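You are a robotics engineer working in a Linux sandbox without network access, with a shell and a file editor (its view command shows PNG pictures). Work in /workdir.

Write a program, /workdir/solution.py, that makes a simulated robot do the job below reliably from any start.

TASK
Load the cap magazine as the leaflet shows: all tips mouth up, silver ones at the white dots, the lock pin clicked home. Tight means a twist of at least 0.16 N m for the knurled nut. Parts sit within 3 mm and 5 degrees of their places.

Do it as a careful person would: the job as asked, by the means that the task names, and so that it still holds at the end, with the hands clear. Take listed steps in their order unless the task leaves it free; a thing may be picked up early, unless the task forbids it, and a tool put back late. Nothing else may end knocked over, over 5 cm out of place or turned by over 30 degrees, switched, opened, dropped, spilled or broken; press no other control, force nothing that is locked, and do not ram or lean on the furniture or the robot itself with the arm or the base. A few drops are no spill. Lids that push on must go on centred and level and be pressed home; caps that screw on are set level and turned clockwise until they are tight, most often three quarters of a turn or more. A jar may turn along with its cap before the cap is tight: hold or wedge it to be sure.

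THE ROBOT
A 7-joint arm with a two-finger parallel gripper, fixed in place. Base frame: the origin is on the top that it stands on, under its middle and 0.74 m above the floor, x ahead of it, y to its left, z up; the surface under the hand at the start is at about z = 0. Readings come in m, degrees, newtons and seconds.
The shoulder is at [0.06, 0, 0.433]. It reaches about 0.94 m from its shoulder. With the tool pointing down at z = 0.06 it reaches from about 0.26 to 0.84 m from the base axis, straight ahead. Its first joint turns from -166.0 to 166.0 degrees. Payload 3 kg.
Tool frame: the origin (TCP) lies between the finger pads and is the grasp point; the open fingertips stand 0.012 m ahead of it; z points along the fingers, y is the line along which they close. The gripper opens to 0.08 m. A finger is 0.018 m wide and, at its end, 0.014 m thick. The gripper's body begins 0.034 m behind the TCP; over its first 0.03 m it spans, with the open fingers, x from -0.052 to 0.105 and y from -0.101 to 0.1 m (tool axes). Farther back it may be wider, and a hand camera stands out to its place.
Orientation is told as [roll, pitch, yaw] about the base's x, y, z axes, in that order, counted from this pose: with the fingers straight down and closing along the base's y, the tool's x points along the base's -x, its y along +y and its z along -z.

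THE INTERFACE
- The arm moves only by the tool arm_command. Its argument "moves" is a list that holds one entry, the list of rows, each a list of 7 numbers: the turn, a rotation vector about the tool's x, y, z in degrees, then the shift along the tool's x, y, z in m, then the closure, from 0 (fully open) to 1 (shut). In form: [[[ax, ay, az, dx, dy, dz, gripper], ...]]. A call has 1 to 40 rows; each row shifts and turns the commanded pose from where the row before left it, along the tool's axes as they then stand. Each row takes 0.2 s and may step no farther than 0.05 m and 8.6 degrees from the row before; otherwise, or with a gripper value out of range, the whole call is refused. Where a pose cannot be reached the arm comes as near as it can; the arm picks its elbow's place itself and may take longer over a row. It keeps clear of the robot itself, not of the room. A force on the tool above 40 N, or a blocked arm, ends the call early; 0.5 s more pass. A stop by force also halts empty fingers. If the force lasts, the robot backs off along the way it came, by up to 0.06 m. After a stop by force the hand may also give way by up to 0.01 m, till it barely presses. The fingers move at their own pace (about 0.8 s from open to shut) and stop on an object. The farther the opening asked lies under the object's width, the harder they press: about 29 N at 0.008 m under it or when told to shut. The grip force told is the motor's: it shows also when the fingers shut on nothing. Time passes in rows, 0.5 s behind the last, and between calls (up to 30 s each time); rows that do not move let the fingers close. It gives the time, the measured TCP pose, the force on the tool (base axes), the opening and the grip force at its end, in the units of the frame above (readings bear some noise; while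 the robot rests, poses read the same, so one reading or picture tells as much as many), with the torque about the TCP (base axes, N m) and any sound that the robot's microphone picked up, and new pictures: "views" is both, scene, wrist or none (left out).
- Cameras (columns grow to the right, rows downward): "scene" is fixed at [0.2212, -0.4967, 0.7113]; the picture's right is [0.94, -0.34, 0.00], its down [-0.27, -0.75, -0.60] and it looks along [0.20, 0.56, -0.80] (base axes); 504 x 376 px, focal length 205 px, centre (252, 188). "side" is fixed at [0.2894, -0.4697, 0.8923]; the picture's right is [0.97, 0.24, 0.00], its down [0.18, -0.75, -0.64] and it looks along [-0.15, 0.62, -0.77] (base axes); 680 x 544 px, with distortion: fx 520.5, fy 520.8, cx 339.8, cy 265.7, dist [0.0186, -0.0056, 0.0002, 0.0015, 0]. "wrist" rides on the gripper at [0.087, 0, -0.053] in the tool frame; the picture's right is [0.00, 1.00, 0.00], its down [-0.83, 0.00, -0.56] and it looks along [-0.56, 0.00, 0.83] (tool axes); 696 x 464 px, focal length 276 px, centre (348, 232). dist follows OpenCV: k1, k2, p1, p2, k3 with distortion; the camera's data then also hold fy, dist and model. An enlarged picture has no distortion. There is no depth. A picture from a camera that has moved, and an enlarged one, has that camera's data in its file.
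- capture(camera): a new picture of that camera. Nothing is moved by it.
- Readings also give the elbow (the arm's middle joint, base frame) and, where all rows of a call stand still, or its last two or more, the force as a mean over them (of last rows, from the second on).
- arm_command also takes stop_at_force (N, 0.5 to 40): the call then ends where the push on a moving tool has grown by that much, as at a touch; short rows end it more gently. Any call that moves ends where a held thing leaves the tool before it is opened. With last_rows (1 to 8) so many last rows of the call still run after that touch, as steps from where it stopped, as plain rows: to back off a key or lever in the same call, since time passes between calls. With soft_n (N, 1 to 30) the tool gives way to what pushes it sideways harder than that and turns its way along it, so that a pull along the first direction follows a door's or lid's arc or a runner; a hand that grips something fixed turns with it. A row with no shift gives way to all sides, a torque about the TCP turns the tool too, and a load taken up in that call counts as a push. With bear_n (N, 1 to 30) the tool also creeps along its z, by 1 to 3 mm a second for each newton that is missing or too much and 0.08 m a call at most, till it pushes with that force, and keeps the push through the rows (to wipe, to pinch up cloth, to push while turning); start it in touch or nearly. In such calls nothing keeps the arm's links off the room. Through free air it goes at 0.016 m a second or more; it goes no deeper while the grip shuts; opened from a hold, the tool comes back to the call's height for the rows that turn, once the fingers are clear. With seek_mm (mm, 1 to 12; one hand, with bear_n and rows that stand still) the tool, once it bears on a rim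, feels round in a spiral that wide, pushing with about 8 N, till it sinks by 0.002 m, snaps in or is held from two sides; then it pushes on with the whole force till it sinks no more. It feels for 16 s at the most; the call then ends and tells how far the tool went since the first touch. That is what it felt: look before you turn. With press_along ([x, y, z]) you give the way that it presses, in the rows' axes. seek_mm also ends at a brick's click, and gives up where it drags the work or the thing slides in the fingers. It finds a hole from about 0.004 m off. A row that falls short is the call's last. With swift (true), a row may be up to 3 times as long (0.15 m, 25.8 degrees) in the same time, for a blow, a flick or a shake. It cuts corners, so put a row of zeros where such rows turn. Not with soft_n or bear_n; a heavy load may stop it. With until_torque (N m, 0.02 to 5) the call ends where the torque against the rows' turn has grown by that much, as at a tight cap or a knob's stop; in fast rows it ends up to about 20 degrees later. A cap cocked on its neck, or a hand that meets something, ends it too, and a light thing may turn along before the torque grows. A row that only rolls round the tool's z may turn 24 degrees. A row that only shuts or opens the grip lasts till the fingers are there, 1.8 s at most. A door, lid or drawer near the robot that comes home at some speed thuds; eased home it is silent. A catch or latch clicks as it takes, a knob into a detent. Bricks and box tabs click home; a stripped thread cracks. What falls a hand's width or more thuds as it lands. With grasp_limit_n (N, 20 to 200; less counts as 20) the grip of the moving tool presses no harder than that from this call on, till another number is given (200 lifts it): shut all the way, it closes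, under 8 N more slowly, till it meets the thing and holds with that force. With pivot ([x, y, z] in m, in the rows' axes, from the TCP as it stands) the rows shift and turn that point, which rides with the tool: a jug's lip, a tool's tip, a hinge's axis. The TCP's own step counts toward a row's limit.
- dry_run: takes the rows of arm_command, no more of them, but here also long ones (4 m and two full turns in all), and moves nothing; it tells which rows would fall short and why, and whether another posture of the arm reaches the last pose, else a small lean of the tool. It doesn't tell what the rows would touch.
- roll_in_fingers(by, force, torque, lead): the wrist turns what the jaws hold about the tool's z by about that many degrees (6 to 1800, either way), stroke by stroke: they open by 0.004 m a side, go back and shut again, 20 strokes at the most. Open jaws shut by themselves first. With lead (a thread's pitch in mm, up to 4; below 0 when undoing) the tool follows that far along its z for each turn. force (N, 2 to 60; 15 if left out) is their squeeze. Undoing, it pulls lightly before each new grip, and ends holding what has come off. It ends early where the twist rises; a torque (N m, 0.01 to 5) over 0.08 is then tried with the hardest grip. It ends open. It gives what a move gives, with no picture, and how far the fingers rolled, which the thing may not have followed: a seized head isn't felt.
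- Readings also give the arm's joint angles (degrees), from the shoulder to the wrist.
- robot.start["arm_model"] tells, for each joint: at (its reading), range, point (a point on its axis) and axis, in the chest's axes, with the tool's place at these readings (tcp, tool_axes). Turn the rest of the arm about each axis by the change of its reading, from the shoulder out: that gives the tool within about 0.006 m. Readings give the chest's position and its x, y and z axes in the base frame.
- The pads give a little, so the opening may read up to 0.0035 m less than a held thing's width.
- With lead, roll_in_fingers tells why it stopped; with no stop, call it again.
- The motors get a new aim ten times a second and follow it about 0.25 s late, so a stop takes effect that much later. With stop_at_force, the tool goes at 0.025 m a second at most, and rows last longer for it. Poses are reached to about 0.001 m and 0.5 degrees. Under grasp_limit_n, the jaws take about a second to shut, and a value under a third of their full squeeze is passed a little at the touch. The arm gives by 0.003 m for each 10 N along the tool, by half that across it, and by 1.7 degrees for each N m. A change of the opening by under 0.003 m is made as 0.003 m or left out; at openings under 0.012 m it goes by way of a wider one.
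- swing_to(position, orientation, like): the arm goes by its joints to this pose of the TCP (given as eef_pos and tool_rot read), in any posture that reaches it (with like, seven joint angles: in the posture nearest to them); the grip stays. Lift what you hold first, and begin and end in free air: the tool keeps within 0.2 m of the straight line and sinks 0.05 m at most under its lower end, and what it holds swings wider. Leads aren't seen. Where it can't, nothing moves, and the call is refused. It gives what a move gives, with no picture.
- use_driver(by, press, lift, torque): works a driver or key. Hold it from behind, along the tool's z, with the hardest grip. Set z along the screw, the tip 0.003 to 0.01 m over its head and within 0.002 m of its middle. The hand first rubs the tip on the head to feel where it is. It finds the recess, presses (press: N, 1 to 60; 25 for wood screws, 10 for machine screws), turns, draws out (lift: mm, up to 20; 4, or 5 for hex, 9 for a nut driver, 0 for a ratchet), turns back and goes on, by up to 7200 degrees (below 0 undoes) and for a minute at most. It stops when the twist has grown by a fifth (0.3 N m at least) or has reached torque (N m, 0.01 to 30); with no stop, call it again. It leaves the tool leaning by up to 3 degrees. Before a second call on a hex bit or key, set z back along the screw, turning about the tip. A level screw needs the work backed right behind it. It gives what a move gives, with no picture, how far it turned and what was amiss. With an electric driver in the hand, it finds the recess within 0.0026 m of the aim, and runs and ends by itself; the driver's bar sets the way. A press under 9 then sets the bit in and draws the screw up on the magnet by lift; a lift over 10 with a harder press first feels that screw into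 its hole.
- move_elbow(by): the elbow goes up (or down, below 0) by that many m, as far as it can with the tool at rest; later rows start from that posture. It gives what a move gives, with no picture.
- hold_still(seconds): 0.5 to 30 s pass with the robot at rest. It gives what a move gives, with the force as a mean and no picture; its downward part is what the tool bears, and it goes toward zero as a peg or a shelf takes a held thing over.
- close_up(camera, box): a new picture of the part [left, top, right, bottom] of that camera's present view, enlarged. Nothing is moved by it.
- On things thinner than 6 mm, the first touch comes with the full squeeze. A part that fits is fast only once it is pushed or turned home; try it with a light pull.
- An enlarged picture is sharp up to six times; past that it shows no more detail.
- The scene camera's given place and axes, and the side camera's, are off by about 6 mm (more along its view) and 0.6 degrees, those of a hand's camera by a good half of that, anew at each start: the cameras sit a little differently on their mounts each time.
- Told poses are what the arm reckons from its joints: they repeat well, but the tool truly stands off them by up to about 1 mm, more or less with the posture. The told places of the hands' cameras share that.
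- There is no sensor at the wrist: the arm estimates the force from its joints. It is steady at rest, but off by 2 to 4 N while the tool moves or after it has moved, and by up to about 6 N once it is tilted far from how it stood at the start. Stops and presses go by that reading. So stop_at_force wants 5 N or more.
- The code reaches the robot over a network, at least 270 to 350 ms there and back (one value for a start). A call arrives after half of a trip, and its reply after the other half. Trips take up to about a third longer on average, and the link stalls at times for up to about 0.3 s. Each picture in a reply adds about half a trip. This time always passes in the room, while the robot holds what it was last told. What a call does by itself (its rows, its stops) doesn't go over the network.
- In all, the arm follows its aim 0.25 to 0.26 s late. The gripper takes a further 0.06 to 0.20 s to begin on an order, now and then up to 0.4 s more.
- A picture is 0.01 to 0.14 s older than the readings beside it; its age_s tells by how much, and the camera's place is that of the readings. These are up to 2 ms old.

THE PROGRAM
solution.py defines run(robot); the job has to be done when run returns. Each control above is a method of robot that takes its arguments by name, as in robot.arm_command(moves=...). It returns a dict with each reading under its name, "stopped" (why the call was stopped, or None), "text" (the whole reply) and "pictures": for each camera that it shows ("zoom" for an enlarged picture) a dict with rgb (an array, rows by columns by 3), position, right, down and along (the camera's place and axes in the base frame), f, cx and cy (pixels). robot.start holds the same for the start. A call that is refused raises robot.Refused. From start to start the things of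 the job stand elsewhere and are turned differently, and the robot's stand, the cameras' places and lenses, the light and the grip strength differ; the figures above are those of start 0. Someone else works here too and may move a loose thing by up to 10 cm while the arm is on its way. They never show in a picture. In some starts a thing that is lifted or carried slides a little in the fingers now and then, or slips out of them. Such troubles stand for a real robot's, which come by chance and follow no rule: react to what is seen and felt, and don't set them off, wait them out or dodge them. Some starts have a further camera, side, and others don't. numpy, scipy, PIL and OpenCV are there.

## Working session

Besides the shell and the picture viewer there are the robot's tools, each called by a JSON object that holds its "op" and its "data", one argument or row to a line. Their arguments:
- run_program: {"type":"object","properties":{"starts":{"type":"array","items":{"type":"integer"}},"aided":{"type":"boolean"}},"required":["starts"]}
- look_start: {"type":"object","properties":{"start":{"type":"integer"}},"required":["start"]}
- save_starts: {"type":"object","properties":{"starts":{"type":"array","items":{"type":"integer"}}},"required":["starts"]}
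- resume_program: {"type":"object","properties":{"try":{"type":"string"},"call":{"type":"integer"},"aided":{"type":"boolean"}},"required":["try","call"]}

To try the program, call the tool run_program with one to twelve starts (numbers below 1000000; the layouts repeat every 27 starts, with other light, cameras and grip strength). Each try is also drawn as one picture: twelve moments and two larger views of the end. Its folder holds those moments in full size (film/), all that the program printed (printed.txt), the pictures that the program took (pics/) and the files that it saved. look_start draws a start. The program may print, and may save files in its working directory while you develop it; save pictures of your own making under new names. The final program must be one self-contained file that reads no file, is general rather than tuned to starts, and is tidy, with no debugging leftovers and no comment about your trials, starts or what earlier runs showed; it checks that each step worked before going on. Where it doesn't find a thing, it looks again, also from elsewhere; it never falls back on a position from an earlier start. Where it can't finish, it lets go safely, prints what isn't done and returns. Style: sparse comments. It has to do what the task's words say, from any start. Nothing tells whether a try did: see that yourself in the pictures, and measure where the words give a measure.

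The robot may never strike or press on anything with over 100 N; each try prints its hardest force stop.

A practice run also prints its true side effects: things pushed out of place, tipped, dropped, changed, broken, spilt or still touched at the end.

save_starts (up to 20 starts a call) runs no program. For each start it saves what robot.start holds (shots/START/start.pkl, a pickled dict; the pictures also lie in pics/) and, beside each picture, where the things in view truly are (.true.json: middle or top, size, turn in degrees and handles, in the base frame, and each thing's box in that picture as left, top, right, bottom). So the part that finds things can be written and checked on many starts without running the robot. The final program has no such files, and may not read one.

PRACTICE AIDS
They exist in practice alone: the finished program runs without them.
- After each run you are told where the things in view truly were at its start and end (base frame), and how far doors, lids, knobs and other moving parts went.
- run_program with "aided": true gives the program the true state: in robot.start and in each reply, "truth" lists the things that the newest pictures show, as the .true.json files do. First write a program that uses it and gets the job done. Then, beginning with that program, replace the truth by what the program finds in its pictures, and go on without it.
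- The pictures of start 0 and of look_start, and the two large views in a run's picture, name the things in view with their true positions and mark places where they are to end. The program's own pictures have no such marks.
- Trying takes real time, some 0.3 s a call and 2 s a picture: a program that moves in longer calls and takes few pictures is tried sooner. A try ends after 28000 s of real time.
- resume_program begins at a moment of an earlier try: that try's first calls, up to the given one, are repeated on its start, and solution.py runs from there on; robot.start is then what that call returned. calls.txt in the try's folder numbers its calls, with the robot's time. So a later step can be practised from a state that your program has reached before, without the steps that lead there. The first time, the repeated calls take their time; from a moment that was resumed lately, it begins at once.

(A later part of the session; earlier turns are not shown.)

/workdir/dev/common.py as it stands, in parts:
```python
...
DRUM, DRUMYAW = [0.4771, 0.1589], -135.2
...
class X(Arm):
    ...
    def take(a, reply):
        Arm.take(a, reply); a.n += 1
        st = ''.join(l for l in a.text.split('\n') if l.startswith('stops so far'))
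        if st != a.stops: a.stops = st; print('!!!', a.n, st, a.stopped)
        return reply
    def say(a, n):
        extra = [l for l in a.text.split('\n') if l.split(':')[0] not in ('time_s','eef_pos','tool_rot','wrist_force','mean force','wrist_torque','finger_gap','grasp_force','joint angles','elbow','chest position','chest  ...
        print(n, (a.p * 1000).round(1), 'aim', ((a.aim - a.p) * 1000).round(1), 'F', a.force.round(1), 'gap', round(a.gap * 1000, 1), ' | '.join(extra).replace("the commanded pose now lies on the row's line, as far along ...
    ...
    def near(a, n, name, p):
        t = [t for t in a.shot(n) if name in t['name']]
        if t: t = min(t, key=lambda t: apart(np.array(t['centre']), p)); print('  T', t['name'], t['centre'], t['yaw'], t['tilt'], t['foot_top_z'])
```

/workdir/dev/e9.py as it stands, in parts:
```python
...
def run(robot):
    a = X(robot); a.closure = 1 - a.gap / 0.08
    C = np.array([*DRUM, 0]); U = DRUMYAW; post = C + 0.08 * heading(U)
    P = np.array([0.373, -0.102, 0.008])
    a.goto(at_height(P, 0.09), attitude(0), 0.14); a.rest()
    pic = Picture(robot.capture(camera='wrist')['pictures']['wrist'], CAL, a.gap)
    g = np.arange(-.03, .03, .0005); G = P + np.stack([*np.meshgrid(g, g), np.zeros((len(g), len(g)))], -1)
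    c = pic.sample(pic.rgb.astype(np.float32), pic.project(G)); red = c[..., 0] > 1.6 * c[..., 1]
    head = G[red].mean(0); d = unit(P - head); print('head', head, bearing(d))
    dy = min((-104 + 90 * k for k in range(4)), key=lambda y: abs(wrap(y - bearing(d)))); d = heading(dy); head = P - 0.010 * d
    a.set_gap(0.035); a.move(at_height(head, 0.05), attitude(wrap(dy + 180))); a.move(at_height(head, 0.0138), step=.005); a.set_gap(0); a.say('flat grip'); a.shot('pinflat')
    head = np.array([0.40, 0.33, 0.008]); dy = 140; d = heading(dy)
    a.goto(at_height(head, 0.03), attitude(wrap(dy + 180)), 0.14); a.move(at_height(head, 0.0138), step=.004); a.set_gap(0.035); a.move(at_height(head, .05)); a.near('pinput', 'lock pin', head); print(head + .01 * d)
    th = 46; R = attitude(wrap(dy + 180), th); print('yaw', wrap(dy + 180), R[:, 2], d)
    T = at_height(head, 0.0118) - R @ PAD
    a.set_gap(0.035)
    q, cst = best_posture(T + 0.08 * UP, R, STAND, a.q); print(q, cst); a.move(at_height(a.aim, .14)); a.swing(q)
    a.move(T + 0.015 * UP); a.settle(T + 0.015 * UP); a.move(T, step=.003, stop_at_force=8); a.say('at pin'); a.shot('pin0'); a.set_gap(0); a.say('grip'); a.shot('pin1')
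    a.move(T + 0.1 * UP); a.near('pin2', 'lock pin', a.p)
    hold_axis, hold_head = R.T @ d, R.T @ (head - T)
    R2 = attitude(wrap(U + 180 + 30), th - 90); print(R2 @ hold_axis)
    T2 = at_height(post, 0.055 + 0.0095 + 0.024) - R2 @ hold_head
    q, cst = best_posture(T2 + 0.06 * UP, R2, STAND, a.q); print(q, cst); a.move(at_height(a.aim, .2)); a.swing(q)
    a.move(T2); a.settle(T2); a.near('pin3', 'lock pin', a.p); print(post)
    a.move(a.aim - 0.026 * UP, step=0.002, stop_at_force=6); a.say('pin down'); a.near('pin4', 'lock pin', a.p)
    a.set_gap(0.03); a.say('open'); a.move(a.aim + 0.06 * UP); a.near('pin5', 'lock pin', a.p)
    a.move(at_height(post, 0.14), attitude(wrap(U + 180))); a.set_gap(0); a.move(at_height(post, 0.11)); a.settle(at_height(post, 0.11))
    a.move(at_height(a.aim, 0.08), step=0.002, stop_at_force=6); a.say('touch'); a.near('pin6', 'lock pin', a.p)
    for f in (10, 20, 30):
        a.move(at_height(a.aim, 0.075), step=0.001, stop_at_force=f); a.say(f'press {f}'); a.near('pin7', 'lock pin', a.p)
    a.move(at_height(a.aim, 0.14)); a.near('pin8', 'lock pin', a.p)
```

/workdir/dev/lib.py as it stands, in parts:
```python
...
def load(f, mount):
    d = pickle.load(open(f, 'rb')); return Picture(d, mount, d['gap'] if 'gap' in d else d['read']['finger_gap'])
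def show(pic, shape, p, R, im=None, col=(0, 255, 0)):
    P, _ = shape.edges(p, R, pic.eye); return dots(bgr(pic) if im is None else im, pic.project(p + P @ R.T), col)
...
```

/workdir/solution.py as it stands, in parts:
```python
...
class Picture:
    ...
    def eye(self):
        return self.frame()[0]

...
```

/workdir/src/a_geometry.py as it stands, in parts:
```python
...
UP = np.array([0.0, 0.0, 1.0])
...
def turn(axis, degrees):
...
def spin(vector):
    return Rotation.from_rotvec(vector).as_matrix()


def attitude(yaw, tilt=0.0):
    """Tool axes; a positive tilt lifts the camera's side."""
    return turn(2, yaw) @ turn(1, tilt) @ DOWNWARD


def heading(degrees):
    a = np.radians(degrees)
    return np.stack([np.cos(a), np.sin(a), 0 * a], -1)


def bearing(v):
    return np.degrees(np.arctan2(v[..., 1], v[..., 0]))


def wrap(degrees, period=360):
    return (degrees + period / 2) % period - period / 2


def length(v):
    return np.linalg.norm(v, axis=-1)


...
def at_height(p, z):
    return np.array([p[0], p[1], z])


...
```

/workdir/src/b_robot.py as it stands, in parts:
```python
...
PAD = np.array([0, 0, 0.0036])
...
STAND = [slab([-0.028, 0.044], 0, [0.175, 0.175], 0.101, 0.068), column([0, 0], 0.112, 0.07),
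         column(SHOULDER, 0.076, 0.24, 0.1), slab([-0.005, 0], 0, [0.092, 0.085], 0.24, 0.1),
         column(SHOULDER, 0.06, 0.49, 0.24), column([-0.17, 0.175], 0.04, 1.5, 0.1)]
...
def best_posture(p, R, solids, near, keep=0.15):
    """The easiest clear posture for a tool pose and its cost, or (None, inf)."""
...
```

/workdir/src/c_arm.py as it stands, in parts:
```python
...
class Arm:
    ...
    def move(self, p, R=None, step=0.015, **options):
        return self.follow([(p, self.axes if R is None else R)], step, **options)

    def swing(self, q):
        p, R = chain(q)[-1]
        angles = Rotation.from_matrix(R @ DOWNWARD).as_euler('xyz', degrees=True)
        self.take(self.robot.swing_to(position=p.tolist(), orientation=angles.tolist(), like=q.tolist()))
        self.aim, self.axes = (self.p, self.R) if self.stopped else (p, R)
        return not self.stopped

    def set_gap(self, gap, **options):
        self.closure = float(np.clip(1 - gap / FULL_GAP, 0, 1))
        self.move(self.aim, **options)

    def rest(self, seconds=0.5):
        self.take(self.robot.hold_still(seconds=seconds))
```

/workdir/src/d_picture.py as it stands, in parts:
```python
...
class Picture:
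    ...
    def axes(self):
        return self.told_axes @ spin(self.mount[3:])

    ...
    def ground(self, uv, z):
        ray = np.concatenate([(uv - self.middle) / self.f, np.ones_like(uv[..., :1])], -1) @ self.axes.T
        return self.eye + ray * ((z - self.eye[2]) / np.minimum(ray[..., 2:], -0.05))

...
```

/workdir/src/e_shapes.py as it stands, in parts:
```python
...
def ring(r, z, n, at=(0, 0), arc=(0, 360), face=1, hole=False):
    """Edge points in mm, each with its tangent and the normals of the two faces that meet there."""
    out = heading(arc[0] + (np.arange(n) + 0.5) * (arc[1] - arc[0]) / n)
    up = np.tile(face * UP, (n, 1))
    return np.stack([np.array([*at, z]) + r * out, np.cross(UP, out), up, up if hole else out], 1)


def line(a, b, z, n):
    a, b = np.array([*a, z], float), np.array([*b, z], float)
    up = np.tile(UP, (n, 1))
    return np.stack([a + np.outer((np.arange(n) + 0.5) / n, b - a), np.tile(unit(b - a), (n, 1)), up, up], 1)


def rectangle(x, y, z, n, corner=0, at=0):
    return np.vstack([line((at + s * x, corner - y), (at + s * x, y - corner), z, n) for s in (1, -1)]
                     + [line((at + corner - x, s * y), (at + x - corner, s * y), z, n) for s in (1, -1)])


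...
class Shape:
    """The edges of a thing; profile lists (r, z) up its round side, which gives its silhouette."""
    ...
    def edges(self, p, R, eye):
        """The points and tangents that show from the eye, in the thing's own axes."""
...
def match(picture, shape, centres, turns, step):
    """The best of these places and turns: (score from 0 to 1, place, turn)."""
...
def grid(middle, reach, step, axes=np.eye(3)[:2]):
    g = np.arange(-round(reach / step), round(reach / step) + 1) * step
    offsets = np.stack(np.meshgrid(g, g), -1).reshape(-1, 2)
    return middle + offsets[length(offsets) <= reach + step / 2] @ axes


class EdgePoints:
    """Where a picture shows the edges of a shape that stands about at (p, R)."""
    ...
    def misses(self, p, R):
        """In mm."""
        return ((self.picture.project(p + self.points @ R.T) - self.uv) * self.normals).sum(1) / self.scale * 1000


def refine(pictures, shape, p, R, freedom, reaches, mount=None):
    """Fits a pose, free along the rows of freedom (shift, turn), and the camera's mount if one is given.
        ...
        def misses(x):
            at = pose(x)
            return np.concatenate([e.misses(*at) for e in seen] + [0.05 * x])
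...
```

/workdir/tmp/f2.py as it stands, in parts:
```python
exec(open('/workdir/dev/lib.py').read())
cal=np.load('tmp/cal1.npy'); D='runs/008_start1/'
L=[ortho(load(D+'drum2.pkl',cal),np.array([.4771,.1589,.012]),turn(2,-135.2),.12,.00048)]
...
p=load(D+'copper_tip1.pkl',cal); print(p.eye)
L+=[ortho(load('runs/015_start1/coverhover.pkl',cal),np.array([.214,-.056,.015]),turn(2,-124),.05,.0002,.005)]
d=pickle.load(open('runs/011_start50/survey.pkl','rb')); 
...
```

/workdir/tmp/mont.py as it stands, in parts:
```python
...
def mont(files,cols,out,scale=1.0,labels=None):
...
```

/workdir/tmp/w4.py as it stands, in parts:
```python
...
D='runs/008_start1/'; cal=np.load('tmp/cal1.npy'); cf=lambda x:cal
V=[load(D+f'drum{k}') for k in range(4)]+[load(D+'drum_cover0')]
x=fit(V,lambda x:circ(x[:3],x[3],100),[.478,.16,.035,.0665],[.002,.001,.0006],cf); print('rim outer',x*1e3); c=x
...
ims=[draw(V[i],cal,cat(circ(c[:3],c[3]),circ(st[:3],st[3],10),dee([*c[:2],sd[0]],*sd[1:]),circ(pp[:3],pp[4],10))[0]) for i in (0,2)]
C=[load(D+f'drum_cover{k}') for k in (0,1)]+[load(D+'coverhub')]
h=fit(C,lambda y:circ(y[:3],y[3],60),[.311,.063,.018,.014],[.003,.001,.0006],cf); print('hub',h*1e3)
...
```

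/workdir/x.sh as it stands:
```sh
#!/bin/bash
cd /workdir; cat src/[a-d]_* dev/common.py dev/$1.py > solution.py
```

View /workdir/tmp/m.png

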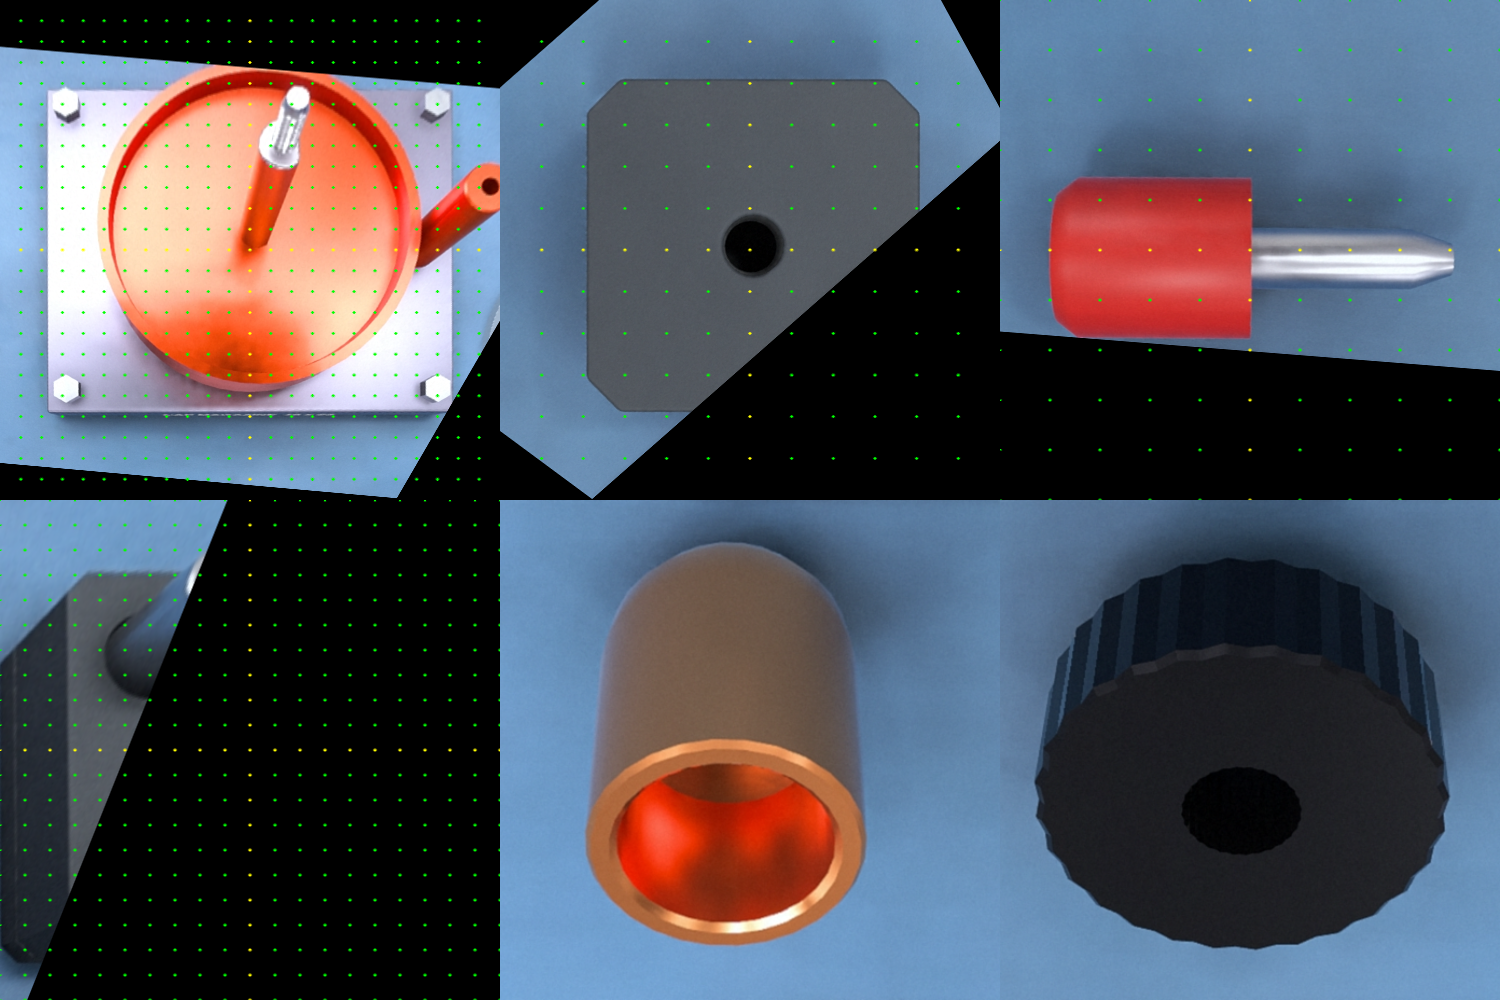

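```bash
cd /workdir; cat > tmp/f3.py <<'E'
exec(open('/workdir/dev/lib.py').read())
cal=np.load('tmp/cal1.npy'); D='runs/008_start1/'
def fitdims(pics, make, d0, p, R, freedom, reaches):
    x=np.r_[np.zeros(len(freedom)),d0]; n=len(freedom)
    pose=lambda x:(p+(x[:n]@freedom)[:3], spin((x[:n]@freedom)[3:])@R)
    for reach in reaches:
        sh=make(x[n:]); obs=[]
        for pic in pics:
            e=EdgePoints(pic,sh,*pose(x),reach); P,_=sh.edges(*pose(x),pic.eye); e.idx=[np.argmin(length(P-q)) for q in e.points]; e.at=pose(x); e.n=len(P); obs.append(e)
        def res(x):
            sh=make(x[n:]); out=[]
            for e in obs:
                P,_=sh.edges(*e.at,e.picture.eye)
                if len(P)==e.n: e.points=P[e.idx]
                out.append(e.misses(*pose(x)))
            return np.concatenate(out+[.02*(x[n:]-d0)])
        s=least_squares(res,x,loss='cauchy',f_scale=.15,diff_step=1e-4); x=s.x
    print(pose(x)[0], x[n:].round(2), 'med', np.median(abs(s.fun)).round(3), len(s.fun)); return make(x[n:]),*pose(x)
L=[]
V=[load(D+f'drum{k}.pkl',cal) for k in range(4)]+[load(D+'drum_cover0.pkl',cal)]+[load(f'runs/015_start1/{n}.pkl',cal) for n in ('placed','tip3','tipover')]
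mk=lambda d: Shape(ring(d[0],d[1],48),ring(d[2],d[1],36,hole=True),ring(d[3],d[4],14,(d[5],0)),ring(d[6],d[4],8,(d[5],0),hole=True),rectangle(d[7],d[8],d[9],10,4))
sh,p,R=fitdims(V,mk,[68,32,63.5,8.8,50.5,80,3,97,77,12],np.array([.4771,.1589,0]),turn(2,-135.2),PLANAR,[.002,.001,.001]); L+=[show(V[2],sh,p,R),show(V[5],sh,p,R)]
V=[load(D+f'copper_tip{k}.pkl',cal) for k in range(2)]
mk=lambda d: Shape(ring(d[0],d[1],24),ring(d[2],d[1],20,hole=True),profile=[((d[3],0),(d[4],2),1),((d[4],2),(d[5],4.5),1),((d[5],4.5),(d[0],8),2),((d[0],8),(d[0],21),5)])
print([t for t in pickle.load(open(D+'copper_tip0.pkl','rb'))['truth'] if 'copper' in t['name']][:1])
c=V[0].ground(V[0].size/2.,.012); s,p,R=match(V[0],mk([8,22.7,6.3,3,5.8,7.4]),grid(at_height(c,0),.012,.0005),[np.eye(3)],.0005); print(s,p)
sh,p,R=fitdims(V,mk,[8,22.7,6.3,3,5.8,7.4],p,R,SLIDING,[.0015,.0007,.0005]); L+=[show(V[1],sh,p,R)]
V=[load(D+f'lock_pin{k}.pkl',cal) for k in range(2)]
mk=lambda d: Shape(ring(d[0],0,16,face=-1),ring(d[1],d[2],12),ring(d[3],-d[4],6,face=-1),profile=[((d[3],-d[4]),(d[5],-16),2),((d[5],-16),(d[5],-1),6),((d[0],1),(d[0],16.5),7),((d[0],17),(d[1],d[2]),1)])
sh,p,R=fitdims(V,mk,[8,5.5,19.5,1.4,20,3],np.array([.3716,-.1016,.008]),turn(2,76)@turn(1,90),PLANAR,[.002,.001,.0005]); L+=[show(v,sh,p,R) for v in V]
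V=[load(D+f'knurled_nut{k}.pkl',cal) for k in range(2)]
mk=lambda d: Shape(ring(d[0],d[1],30),ring(d[2],d[1],12,hole=True),ring(d[0],d[3],24,face=-1),profile=[((d[0],6),(d[0],15),3)])
sh,p,R=fitdims(V,mk,[15,16,4.25,5],np.array([.665,.25,0]),np.eye(3),SLIDING,[.002,.001,.0007]); L+=[show(V[1],sh,p,R)]
V=[load(D+n+'.pkl',cal) for n in ('drum_cover0','drum_cover1','coverhub')]+[load('runs/015_start1/coverhover.pkl',cal)]
mk=lambda d: Shape(ring(d[0],d[1],24),dee(d[2],d[3],d[1]),ring(d[4],d[5],40,arc=(22,338)),ring(d[6],d[5],10,(d[7],0),hole=True),ring(d[8],d[5],10,(0,d[9]),hole=True),*[line((61,s*d[10]),(85,s*d[11]),d[5],7) for s in (1,-1)])
sh,p,R=fitdims(V,mk,[15,18,8.4,5.5,64,4,4,80,7,47,20,11],np.array([.31,.0641,0]),turn(2,150),PLANAR,[.002,.001,.0007]); L+=[show(V[1],sh,p,R),show(V[3],sh,p,R)]; print(bearing(R[:,0]))
V=[load(D+f'wheel{k}.pkl',cal) for k in range(7)]
mk=lambda d: Shape(ring(d[0],d[1],40),*[ring(d[2],d[1],10,d[3]*heading(18+36*k)[:2],hole=True) for k in range(10)],*[ring(d[4],d[1],10,d[5]*heading(a)[:2],hole=True) for a in (18,126,162,270)],ring(d[6],d[7],20),dee(d[8],d[9],d[7]))
sh,p,R=fitdims(V,mk,[60.4,13,8.3,47,3.5,31,15,25,8.3,5.3],np.array([.405,.374,0]),turn(2,170),PLANAR,[.002,.001,.0007]); L+=[show(V[1],sh,p,R)]; print(bearing(R[:,0]))
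mont(L,3,'tmp/m.png',.72)
E
python3 tmp/f3.py
```

```text
[0.477 0.159 0.   ] [67.8  32.13 63.25  8.82 50.58 80.01  3.04 97.32 77.32 11.49] med 0.208 736
[{'name': 'copper tip', 'centre': [0.559, 0.486, 0.012], 'size': [0.016, 0.016, 0.023], 'yaw': -95.0, 'tilt': 0, 'foot_top_z': [0.0, 0.023]}]
0.84579104 [0.5596 0.485  0.    ]
[0.5594 0.4851 0.    ] [ 7.99 21.12  6.24  3.    5.6   7.44] med 0.026 109
[ 0.3723 -0.1018  0.008 ] [ 8.02  6.45 19.03  1.59 19.95  2.28] med 0.089 102
[0.6647 0.2495 0.    ] [14.82 15.93  4.26  5.88] med 0.115 93
[0.3106 0.0642 0.    ] [14.84 17.78  8.44  5.54 63.94  3.97  4.08 80.22  7.13 46.97 21.7  10.75] med 0.083 350
149.48651298342818
[0.4053 0.3741 0.    ] [60.31 13.44  8.28 46.9   3.62 31.02 14.86 25.26  8.49  5.55] med 0.084 1404
170.3616715050966/workdir/src/e_shapes.py:22: RuntimeWarning: invalid value encountered in arccos
  a = np.degrees(np.arccos(flat / r))
/workdir/src/e_shapes.py:23: RuntimeWarning: invalid value encountered in sqrt
  half = 0.85 * np.sqrt(r * r - flat * flat)
```

View /workdir/tmp/m.png

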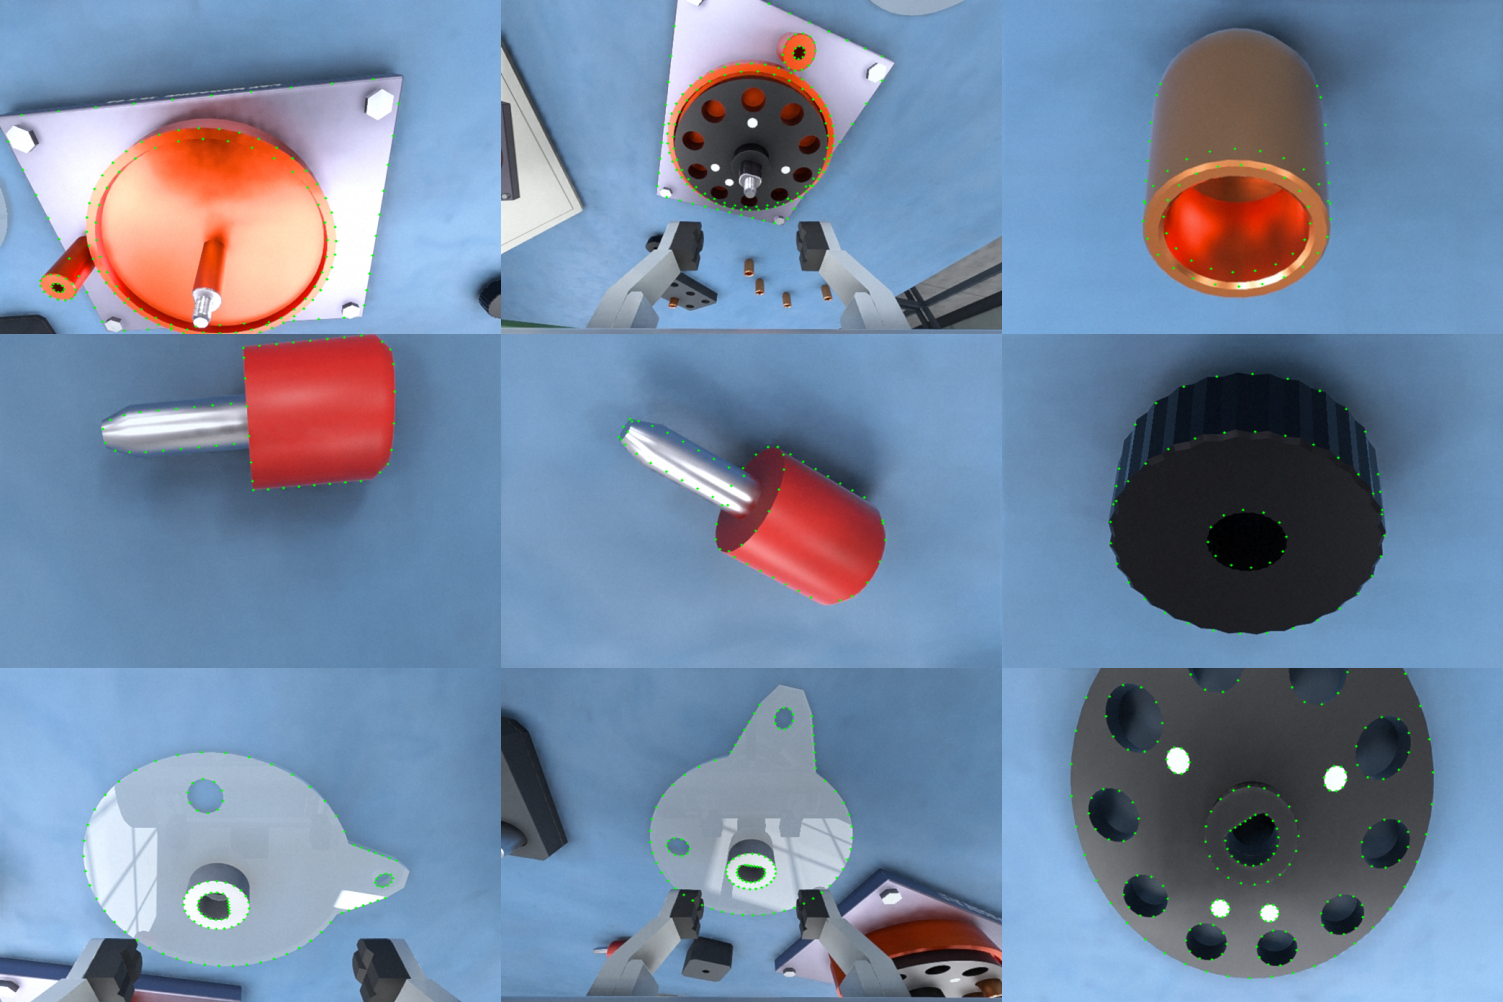

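```bash
cd /workdir; python3 - <<'E'
s=open('dev/e9.py').read()
s=s.replace("""    R2 = attitude(wrap(U + 180 + 30), th - 90)""","""    R2 = attitude(wrap(U + 180 - 70 + 180), th - 90) if 0 else attitude(100, th - 90)""")
s=s.replace("q, cst = best_posture(T2 + 0.06 * UP, R2, STAND, a.q); print(q, cst); a.move(at_height(a.aim, .2)); a.swing(q)","a.move(at_height(a.aim, .2)); a.move(at_height(a.aim, .2), attitude(0)); a.move(at_height(T2, .2), attitude(100), .03); a.move(at_height(T2, .2), R2); a.say('over')")
s=s.replace("attitude(100","attitude(-0").replace("d = heading(dy); head = P - 0.010 * d","d = heading(dy); head = P - 0.010 * d")
s=s.replace("T = at_height(head, 0.0118) - R @ PAD","T = at_height(head - 0.002 * d, 0.0128) - R @ PAD")
s=s.replace("a.move(a.aim - 0.026 * UP, step=0.002, stop_at_force=6); a.say('pin down')","a.move(a.aim - 0.026 * UP, step=0.002, stop_at_force=7); a.say('pin down')")
s+='''    a.set_gap(0.045); a.move(at_height(C, 0.14), attitude(20)); a.move(at_height(C, 0.088)); a.set_gap(0); a.rest(); t0 = np.array(robot.hold_still(seconds=0.5)['wrist_torque']); print(t0)
    for k in range(10):
        a.move(a.aim, attitude(20 + 0.7 * (k + 1))); print(k, np.array(robot.hold_still(seconds=0.5)['wrist_torque']) - t0, round(bearing(-a.R[:, 0]), 1), end='; ')
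    a.near('nutx', 'nut', C)
'''
open('dev/e9.py','w').write(s)
E
./x.sh e9
```

```text
(no output)
```

{"op": "resume_program", "data": {
  "try": "015_start1",
  "call": 156,
  "aided": true
}}

```text
start 1: the program ran to its end; ended at 555 s after 101 calls; force stops 0; side effects: rev nut is still touched; picture: runs/020_start1/film.png
truly, at the start (base frame, m): pocket wheel middle [0.405, 0.374, 0.013], turned 170.0 degrees; copper tip middle [0.559, 0.486, 0.012], turned -95.0 degrees; copper tip middle [0.485, 0.487, 0.012], turned 52.0 degrees; copper tip middle [0.573, 0.352, 0.012], turned -121.0 degrees; copper tip middle [0.744, 0.39, 0.016], turned -171.0 degrees; copper tip middle [0.583, 0.416, 0.012], turned -8.0 degrees; copper tip middle [0.75, 0.351, 0.016], turned -171.0 degrees; silver tip middle [0.16, -0.073, 0.012], turned 50.0 degrees; silver tip middle [0.208, -0.028, 0.016], turned -124.0 degrees; silver tip middle [0.246, -0.25, 0.012], turned -111.0 degrees; silver tip middle [0.242, -0.05, 0.016], turned -124.0 degrees; drum cover middle [0.298, 0.071, 0.009], turned 150.0 degrees; knurled nut middle [0.665, 0.25, 0.008], turned -55.0 degrees; lock pin middle [0.373, -0.102, 0.008], turned -104.0 degrees; pin block middle [0.417, -0.021, 0.011], turned -135.0 degrees; leaflet middle [0.671, -0.069, 0.133], turned -124.0 degrees
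truly, at the end (base frame, m): pocket wheel middle [0.477, 0.16, 0.039], turned -133.0 degrees; copper tip middle [0.485, 0.113, 0.038], turned -126.0 degrees; copper tip middle [0.511, 0.127, 0.038], turned 57.0 degrees; copper tip middle [0.498, 0.202, 0.038], turned 172.0 degrees; copper tip middle [0.744, 0.39, 0.016], turned -171.0 degrees; copper tip middle [0.468, 0.206, 0.038], turned -39.0 degrees; copper tip middle [0.75, 0.351, 0.016], turned -171.0 degrees; silver tip middle [0.16, -0.073, 0.012], turned 50.0 degrees; silver tip middle [0.208, -0.028, 0.016], turned -124.0 degrees; silver tip middle [0.246, -0.25, 0.012], turned -111.0 degrees; silver tip middle [0.242, -0.05, 0.016], turned -124.0 degrees; drum cover middle [0.468, 0.148, 0.06], turned -131.0 degrees; knurled nut middle [0.477, 0.159, 0.077], turned -46.0 degrees; lock pin middle [0.381, 0.067, 0.008], turned 144.0 degrees; pin block middle [0.417, -0.021, 0.011], turned -135.0 degrees; leaflet middle [0.671, -0.069, 0.133], turned -124.0 degrees
head [ 0.3753 -0.0919  0.008 ] -102.61666027853782
flat grip [375.9 -92.4  13.3] aim [-0.5  0.1  0.5] F [-0.3  0.2  0.1] gap 14.6  time_s: 424.8
  T lock pin [0.394, 0.339, 0.008] 50.0 90 [-0.002, 0.018]
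[0.3923 0.3364 0.008 ]
yaw -40.0 [-0.551   0.4624 -0.6947] [-0.766   0.6428  0.    ]
[ 33.1815  37.5181  -1.5455 123.3376  57.986   55.083   22.    ] 16.917930506218415
settled 3 [ 0.5  0.8 -0.7]
at pin [404.4 327.   15.5] aim [-0.9  0.  -0.2] F [-0.1  0.1  0.4] gap 34.5  time_s: 457.8
grip [404.2 327.1  15.4] aim [-0.7 -0.1 -0.1] F [-0.1  0.   0.5] gap 14.6  time_s: 459.6
  T lock pin [0.392, 0.337, 0.108] -130.0 90 [0.098, 0.118]
[-0.  0. -1.]
over [413.7 102.2 200.4] aim [-0.7  0.3 -0.4] F [-0.3 -0.3 -1. ] gap 14.6  time_s: 475.4
settled 3 [-0.1  0.   0.3]
  T lock pin [0.42, 0.102, 0.077] -165.0 0 [0.058, 0.097]
[0.4203 0.1025 0.    ]
pin down [413.6 102.6  85.5] aim [-0.8  0.5  0. ] F [-0.6 -1.3 -2. ] gap 14.6 stopped in row 6: FORCE;  time_s: 489.0
  T lock pin [0.42, 0.102, 0.07] -164.0 0 [0.051, 0.09]
open [412.8 102.6  85.5] aim [0.  0.5 0. ] F [-0.9 -1.1 -1.8] gap 29.5  time_s: 491.0
  T lock pin [0.381, 0.067, 0.008] 144.0 90 [-0.003, 0.019]
settled 3 [0.2 0.2 0.3]
touch [420.1 102.1  79.9] aim [0.2 0.5 0.1] F [-0.5  0.1 -0.8] gap 0.0  time_s: 513.2
  T lock pin [0.381, 0.067, 0.008] 144.0 90 [-0.003, 0.019]
press 10 [420.1 102.4  75.1] aim [ 0.2  0.2 -0.1] F [-0.4 -0.1  0.3] gap 0.0  time_s: 515.6
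  T lock pin [0.381, 0.067, 0.008] 144.0 90 [-0.003, 0.019]
press 20 [420.1 102.1  75.3] aim [ 0.2  0.5 -0.3] F [-0.4 -0.1  0.3] gap 0.0  time_s: 517.1
  T lock pin [0.381, 0.067, 0.008] 144.0 90 [-0.003, 0.019]
press 30 [420.1 102.2  75.3] aim [ 0.2  0.4 -0.3] F [-0.5 -0.2  0.3] gap 0.0  time_s: 518.6
  T lock pin [0.381, 0.067, 0.008] 144.0 90 [-0.003, 0.019]
  T lock pin [0.381, 0.067, 0.008] 144.0 90 [-0.003, 0.019]
[ 0.29 -0.03 -0.07]
0 [-0.04 -0.05 -0.29] 20.2; 1 [ 0.06 -0.04 -0.1 ] 21.0; 2 [ 0.09 -0.06 -0.21] 21.6; 3 [-0.1  -0.13 -0.43] 22.2; 4 [-0.11  0.   -0.19] 23.0; 5 [-0.13 -0.23 -0.15] 23.6; 6 [-0.16 -0.13 -0.05] 24.6; 7 [-0.26 -0.09 -0.09] 25.1; 8 [-0.2  -0.01 -0.05] 25.7; 9 [-0.25 -0.01 -0.16] 26.6;   T knurled nut [0.477, 0.159, 0.077] -46.0 0 [0.069, 0.085]
```

```bash
cd /workdir; python3 - <<'E'
import sys,cv2; sys.path.insert(0,'tmp'); from mont import mont
D='runs/020_start1/'
L=[cv2.resize(cv2.imread(D+n+'.png')[170:400,175:520],None,fx=2,fy=2,interpolation=cv2.INTER_CUBIC) for n in ('pinflat','pin2','pin3','pin4')]+[cv2.imread(D+n+'.png') for n in ('pin6','nutx')]
mont(L,2,'tmp/m.png',1)
E
```

```text
(no output)
```

View /workdir/tmp/m.png

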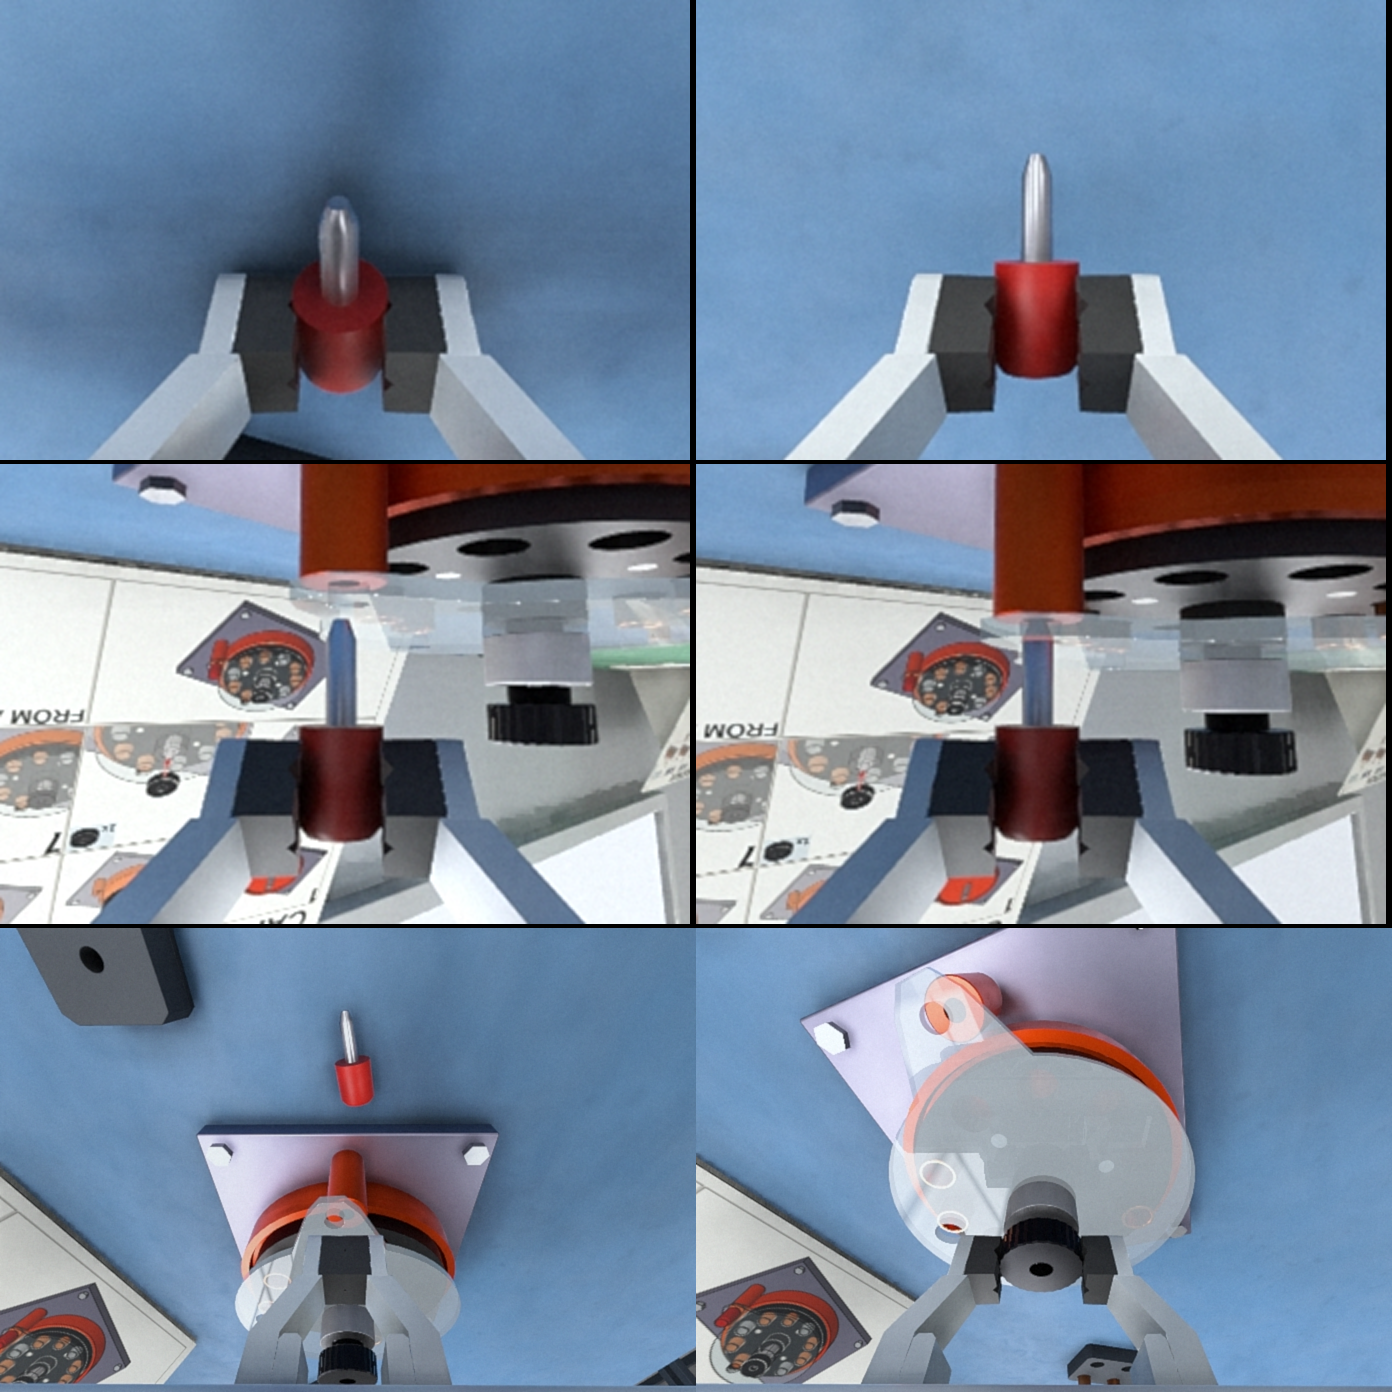

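```bash
cd /workdir; cat > dev/e10.py <<'E'
def run(robot):
    a = X(robot); a.closure = 1 - a.gap / 0.08
    C = np.array([*DRUM, 0]); y0 = bearing(-a.R[:, 0]); a.move(at_height(a.aim, 0.0878)); a.set_gap(0)
    def state(n):
        r = robot.hold_still(seconds=0.5); a.take(r); T = {t['name']: t for t in robot.capture(camera='wrist')['truth']}
        print(n, 'tz', r['wrist_torque'][2], 'lag', round(wrap(bearing(-a.R[:, 0]) - bearing(-a.axes[:, 0])), 1), 'nut', T['knurled nut']['yaw'], 'cover', T['drum cover']['yaw'], [l for l in r['text'].split('\n') if 'sound' in l or 'crack' in l]); return r['wrist_torque'][2]
    t0 = state('start'); y = y0
    for k in range(14):
        y -= 3; a.move(a.aim, attitude(y)); a.say('x') if 'crack' in a.text else 0
        if abs(state(y - y0) - t0) > 0.75: break
    for k in range(8):
        y += 1.5; a.move(a.aim, attitude(y)); state(y - y0)
E
./x.sh e10
```

```text
(no output)
```

{"op": "resume_program", "data": {
  "try": "015_start1",
  "call": 156,
  "aided": true
}}

```text
start 1: the program ran to its end; ended at 478 s after 70 calls; force stops 0; side effects: rev nut is still touched; picture: runs/021_start1/film.png
truly, at the start (base frame, m): pocket wheel middle [0.405, 0.374, 0.013], turned 170.0 degrees; copper tip middle [0.559, 0.486, 0.012], turned -95.0 degrees; copper tip middle [0.485, 0.487, 0.012], turned 52.0 degrees; copper tip middle [0.573, 0.352, 0.012], turned -121.0 degrees; copper tip middle [0.744, 0.39, 0.016], turned -171.0 degrees; copper tip middle [0.583, 0.416, 0.012], turned -8.0 degrees; copper tip middle [0.75, 0.351, 0.016], turned -171.0 degrees; silver tip middle [0.16, -0.073, 0.012], turned 50.0 degrees; silver tip middle [0.208, -0.028, 0.016], turned -124.0 degrees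; silver tip middle [0.246, -0.25, 0.012], turned -111.0 degrees; silver tip middle [0.242, -0.05, 0.016], turned -124.0 degrees; drum cover middle [0.298, 0.071, 0.009], turned 150.0 degrees; knurled nut middle [0.665, 0.25, 0.008], turned -55.0 degrees; lock pin middle [0.373, -0.102, 0.008], turned -104.0 degrees; pin block middle [0.417, -0.021, 0.011], turned -135.0 degrees; leaflet middle [0.671, -0.069, 0.133], turned -124.0 degrees
truly, at the end (base frame, m): pocket wheel middle [0.477, 0.16, 0.039], turned -133.0 degrees; copper tip middle [0.485, 0.113, 0.038], turned -126.0 degrees; copper tip middle [0.511, 0.127, 0.038], turned 57.0 degrees; copper tip middle [0.498, 0.202, 0.038], turned 172.0 degrees; copper tip middle [0.744, 0.39, 0.016], turned -171.0 degrees; copper tip middle [0.468, 0.206, 0.038], turned -39.0 degrees; copper tip middle [0.75, 0.351, 0.016], turned -171.0 degrees; silver tip middle [0.16, -0.073, 0.012], turned 50.0 degrees; silver tip middle [0.208, -0.028, 0.016], turned -124.0 degrees; silver tip middle [0.246, -0.25, 0.012], turned -111.0 degrees; silver tip middle [0.242, -0.05, 0.016], turned -124.0 degrees; drum cover middle [0.467, 0.149, 0.06], turned -136.0 degrees; knurled nut middle [0.477, 0.159, 0.077], turned -47.0 degrees; lock pin middle [0.373, -0.102, 0.008], turned -104.0 degrees; pin block middle [0.417, -0.021, 0.011], turned -135.0 degrees; leaflet middle [0.671, -0.069, 0.133], turned -124.0 degrees
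start tz -0.26 lag 0.0 nut -52.0 cover -136.0 []
-3.0 tz 0.43 lag 1.1 nut -52.0 cover -136.0 []
-6.0 tz 0.21 lag 0.8 nut -52.0 cover -136.0 []
-9.0 tz 0.3 lag 0.8 nut -52.0 cover -136.0 []
-12.0 tz 0.07 lag 0.9 nut -52.0 cover -136.0 []
-15.0 tz 0.16 lag 0.8 nut -52.0 cover -136.0 []
-18.0 tz -0.07 lag 0.5 nut -52.0 cover -136.0 []
-21.0 tz 0.06 lag 0.4 nut -52.0 cover -136.0 []
-24.0 tz 0.18 lag 0.2 nut -52.0 cover -136.0 []
-27.0 tz -0.08 lag 0.1 nut -52.0 cover -136.0 []
-30.0 tz -0.19 lag 0.1 nut -52.0 cover -136.0 []
-33.0 tz -0.33 lag 0.0 nut -52.0 cover -136.0 []
-36.0 tz 0.06 lag 0.5 nut -52.0 cover -136.0 []
-39.0 tz 0.48 lag 1.0 nut -52.0 cover -136.0 []
-42.0 tz 0.34 lag 0.9 nut -52.0 cover -136.0 []
-40.5 tz 0.02 lag 0.0 nut -52.0 cover -136.0 []
-39.0 tz -0.08 lag 0.1 nut -52.0 cover -136.0 []
-37.5 tz -0.21 lag 0.0 nut -52.0 cover -136.0 []
-36.0 tz -0.19 lag -0.3 nut -52.0 cover -136.0 []
-34.5 tz -0.25 lag -0.4 nut -51.0 cover -136.0 []
-33.0 tz -0.39 lag -0.5 nut -50.0 cover -136.0 []
-31.5 tz -0.4 lag -0.4 nut -48.0 cover -136.0 []
-30.0 tz -0.34 lag -0.3 nut -47.0 cover -136.0 []
```

```bash
cd /workdir; cat > src/f_kinds.py <<'E'
# ---------------------------------------------------------------- the things

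POCKETS = 18 + 36 * np.arange(10)
DOTTED = (18, 126, 162, 270)
POCKET_RING, POST_AT = 0.047, 0.08
WHEEL_SEAT, COVER_SEAT, NUT_SEAT, PIN_SEAT, SHOULDER_TOP, STUD_TOP = 0.026, 0.051, 0.069, 0.055, 0.068, 0.0812


def holes(r, z, n, places):
    return np.vstack([ring(r, z, n, at, hole=True) for at in places])


DRUM = Shape(ring(67.8, 32, 48), ring(63.3, 32, 30, hole=True), ring(8.8, 50.5, 20, (80, 0)),
             ring(3, 50.5, 12, (80, 0), hole=True), rectangle(97.3, 77.3, 11.6, 9, 4))
WHEEL = Shape(ring(60.3, 13.2, 30), holes(8.3, 13.2, 8, 47 * heading(POCKETS)[:, :2]),
              holes(3.6, 13.3, 12, 31 * heading(DOTTED)[:, :2]), ring(14.9, 25, 12), dee(8.4, 5.5, 25))
COVER = Shape(ring(14.9, 17.9, 24), dee(8.4, 5.5, 17.9), ring(64, 4, 40, arc=(22, 338)), holes(4.05, 4, 12, [(80, 0)]),
              holes(7.1, 4, 12, [(0, 47)]), line((62, 21.2), (85, 10.8), 4, 8), line((62, -21.2), (85, -10.8), 4, 8))
NUT = Shape(ring(14.85, 16, 30), holes(4.25, 16, 12, [(0, 0)]), ring(14.85, 5.9, 24, face=-1),
            profile=[((14.85, 6), (14.85, 15), 3)])
TIP = Shape(ring(8, 22.8, 24), holes(6.25, 22.8, 20, [(0, 0)]),
            profile=[((3, 0), (5.6, 2), 1), ((5.6, 2), (7.4, 4.5), 1), ((7.4, 4.5), (8, 8), 2), ((8, 8), (8, 21), 5)])
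PIN = Shape(ring(8, 0, 20, face=-1), ring(6.4, 19, 14), ring(1.6, -20, 6, face=-1),
            profile=[((1.6, -20), (2.7, -16), 2), ((2.7, -16), (2.7, -1), 5), ((8, 1), (8, 16.5), 8), ((8, 17), (6.4, 19), 1)])
LONG_BLOCK = Shape(rectangle(36, 57, 15, 14, 6), holes(8.6, 15, 8, [(x, y) for x in (-20, 20) for y in (-40, 0, 40)]))
SQUARE_BLOCK = Shape(rectangle(36, 36, 15, 12, 6), holes(8.6, 15, 8, [(x, y) for x in (-20, 20) for y in (-20, 20)]))
PIN_BLOCK = Shape(rectangle(20, 20, 21, 10, 5), holes(3.6, 21, 10, [(0, 0)]))


E
cat > tmp/f4.py <<'E'
exec(open('/workdir/dev/lib.py').read())
cal=np.load('tmp/cal1.npy'); L=[]
for f in ('015_start1/coverplaced','015_start1/nuttouch','015_start1/nut1','015_start1/nut2','020_start1/pin6','020_start1/pin8','020_start1/nutx'):
    pic=load('runs/'+f+'.pkl',cal); c=np.array([.477,.159,.051]); t=time.time()
    s,p,R=match(pic,COVER,grid(c,.002,.001),turn(2,-135+np.arange(-6,6.1,1)),.001); g,p,R=refine([pic],COVER,p,R,PLANAR,[.001,.0006])
    s2,p2,R2=match(pic,DRUM,grid(at_height(c,0),.002,.001),turn(2,-135+np.arange(-2,2.1,1)),.001); g2,p2,R2=refine([pic],DRUM,p2,R2,PLANAR,[.001,.0006])
    print(f,round(s,2),round(g,2),p,bearing(R[:,0]).round(2),'drum',round(s2,2),round(g2,2),p2,bearing(R2[:,0]).round(2),round(time.time()-t,2)); L.append(show(pic,COVER,p,R))
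mont(L[:1]+L[3:],3,'tmp/m.png',.72)
E
python3 tmp/f4.py
```

```text
015_start1/coverplaced 0.86 0.82 [0.4773 0.1594 0.051 ] -136.15 drum 0.66 0.62 [0.4769 0.1595 0.    ] -135.0 0.06
015_start1/nuttouch 0.62 0.59 [0.4769 0.1593 0.051 ] -136.02 drum 0.62 0.67 [0.4769 0.1594 0.    ] -134.97 0.06
015_start1/nut1 0.61 0.57 [0.4769 0.159  0.051 ] -136.24 drum 0.58 0.62 [0.4768 0.1592 0.    ] -135.07 0.06
015_start1/nut2 0.63 0.4 [0.4772 0.1587 0.051 ] -136.02 drum 0.55 0.54 [0.4771 0.1589 0.    ] -135.01 0.07
020_start1/pin6 0.49 0.6 [0.4769 0.1593 0.051 ] -131.31 drum 0.62 0.52 [0.4769 0.1594 0.    ] -135.43 0.06
020_start1/pin8 0.82 0.67 [0.4769 0.1594 0.051 ] -131.36 drum 0.63 0.52 [0.4771 0.1594 0.    ] -135.39 0.06
020_start1/nutx 0.65 0.5 [0.477  0.1595 0.051 ] -131.55 drum 0.59 0.55 [0.4771 0.1596 0.    ] -134.9 0.07
```

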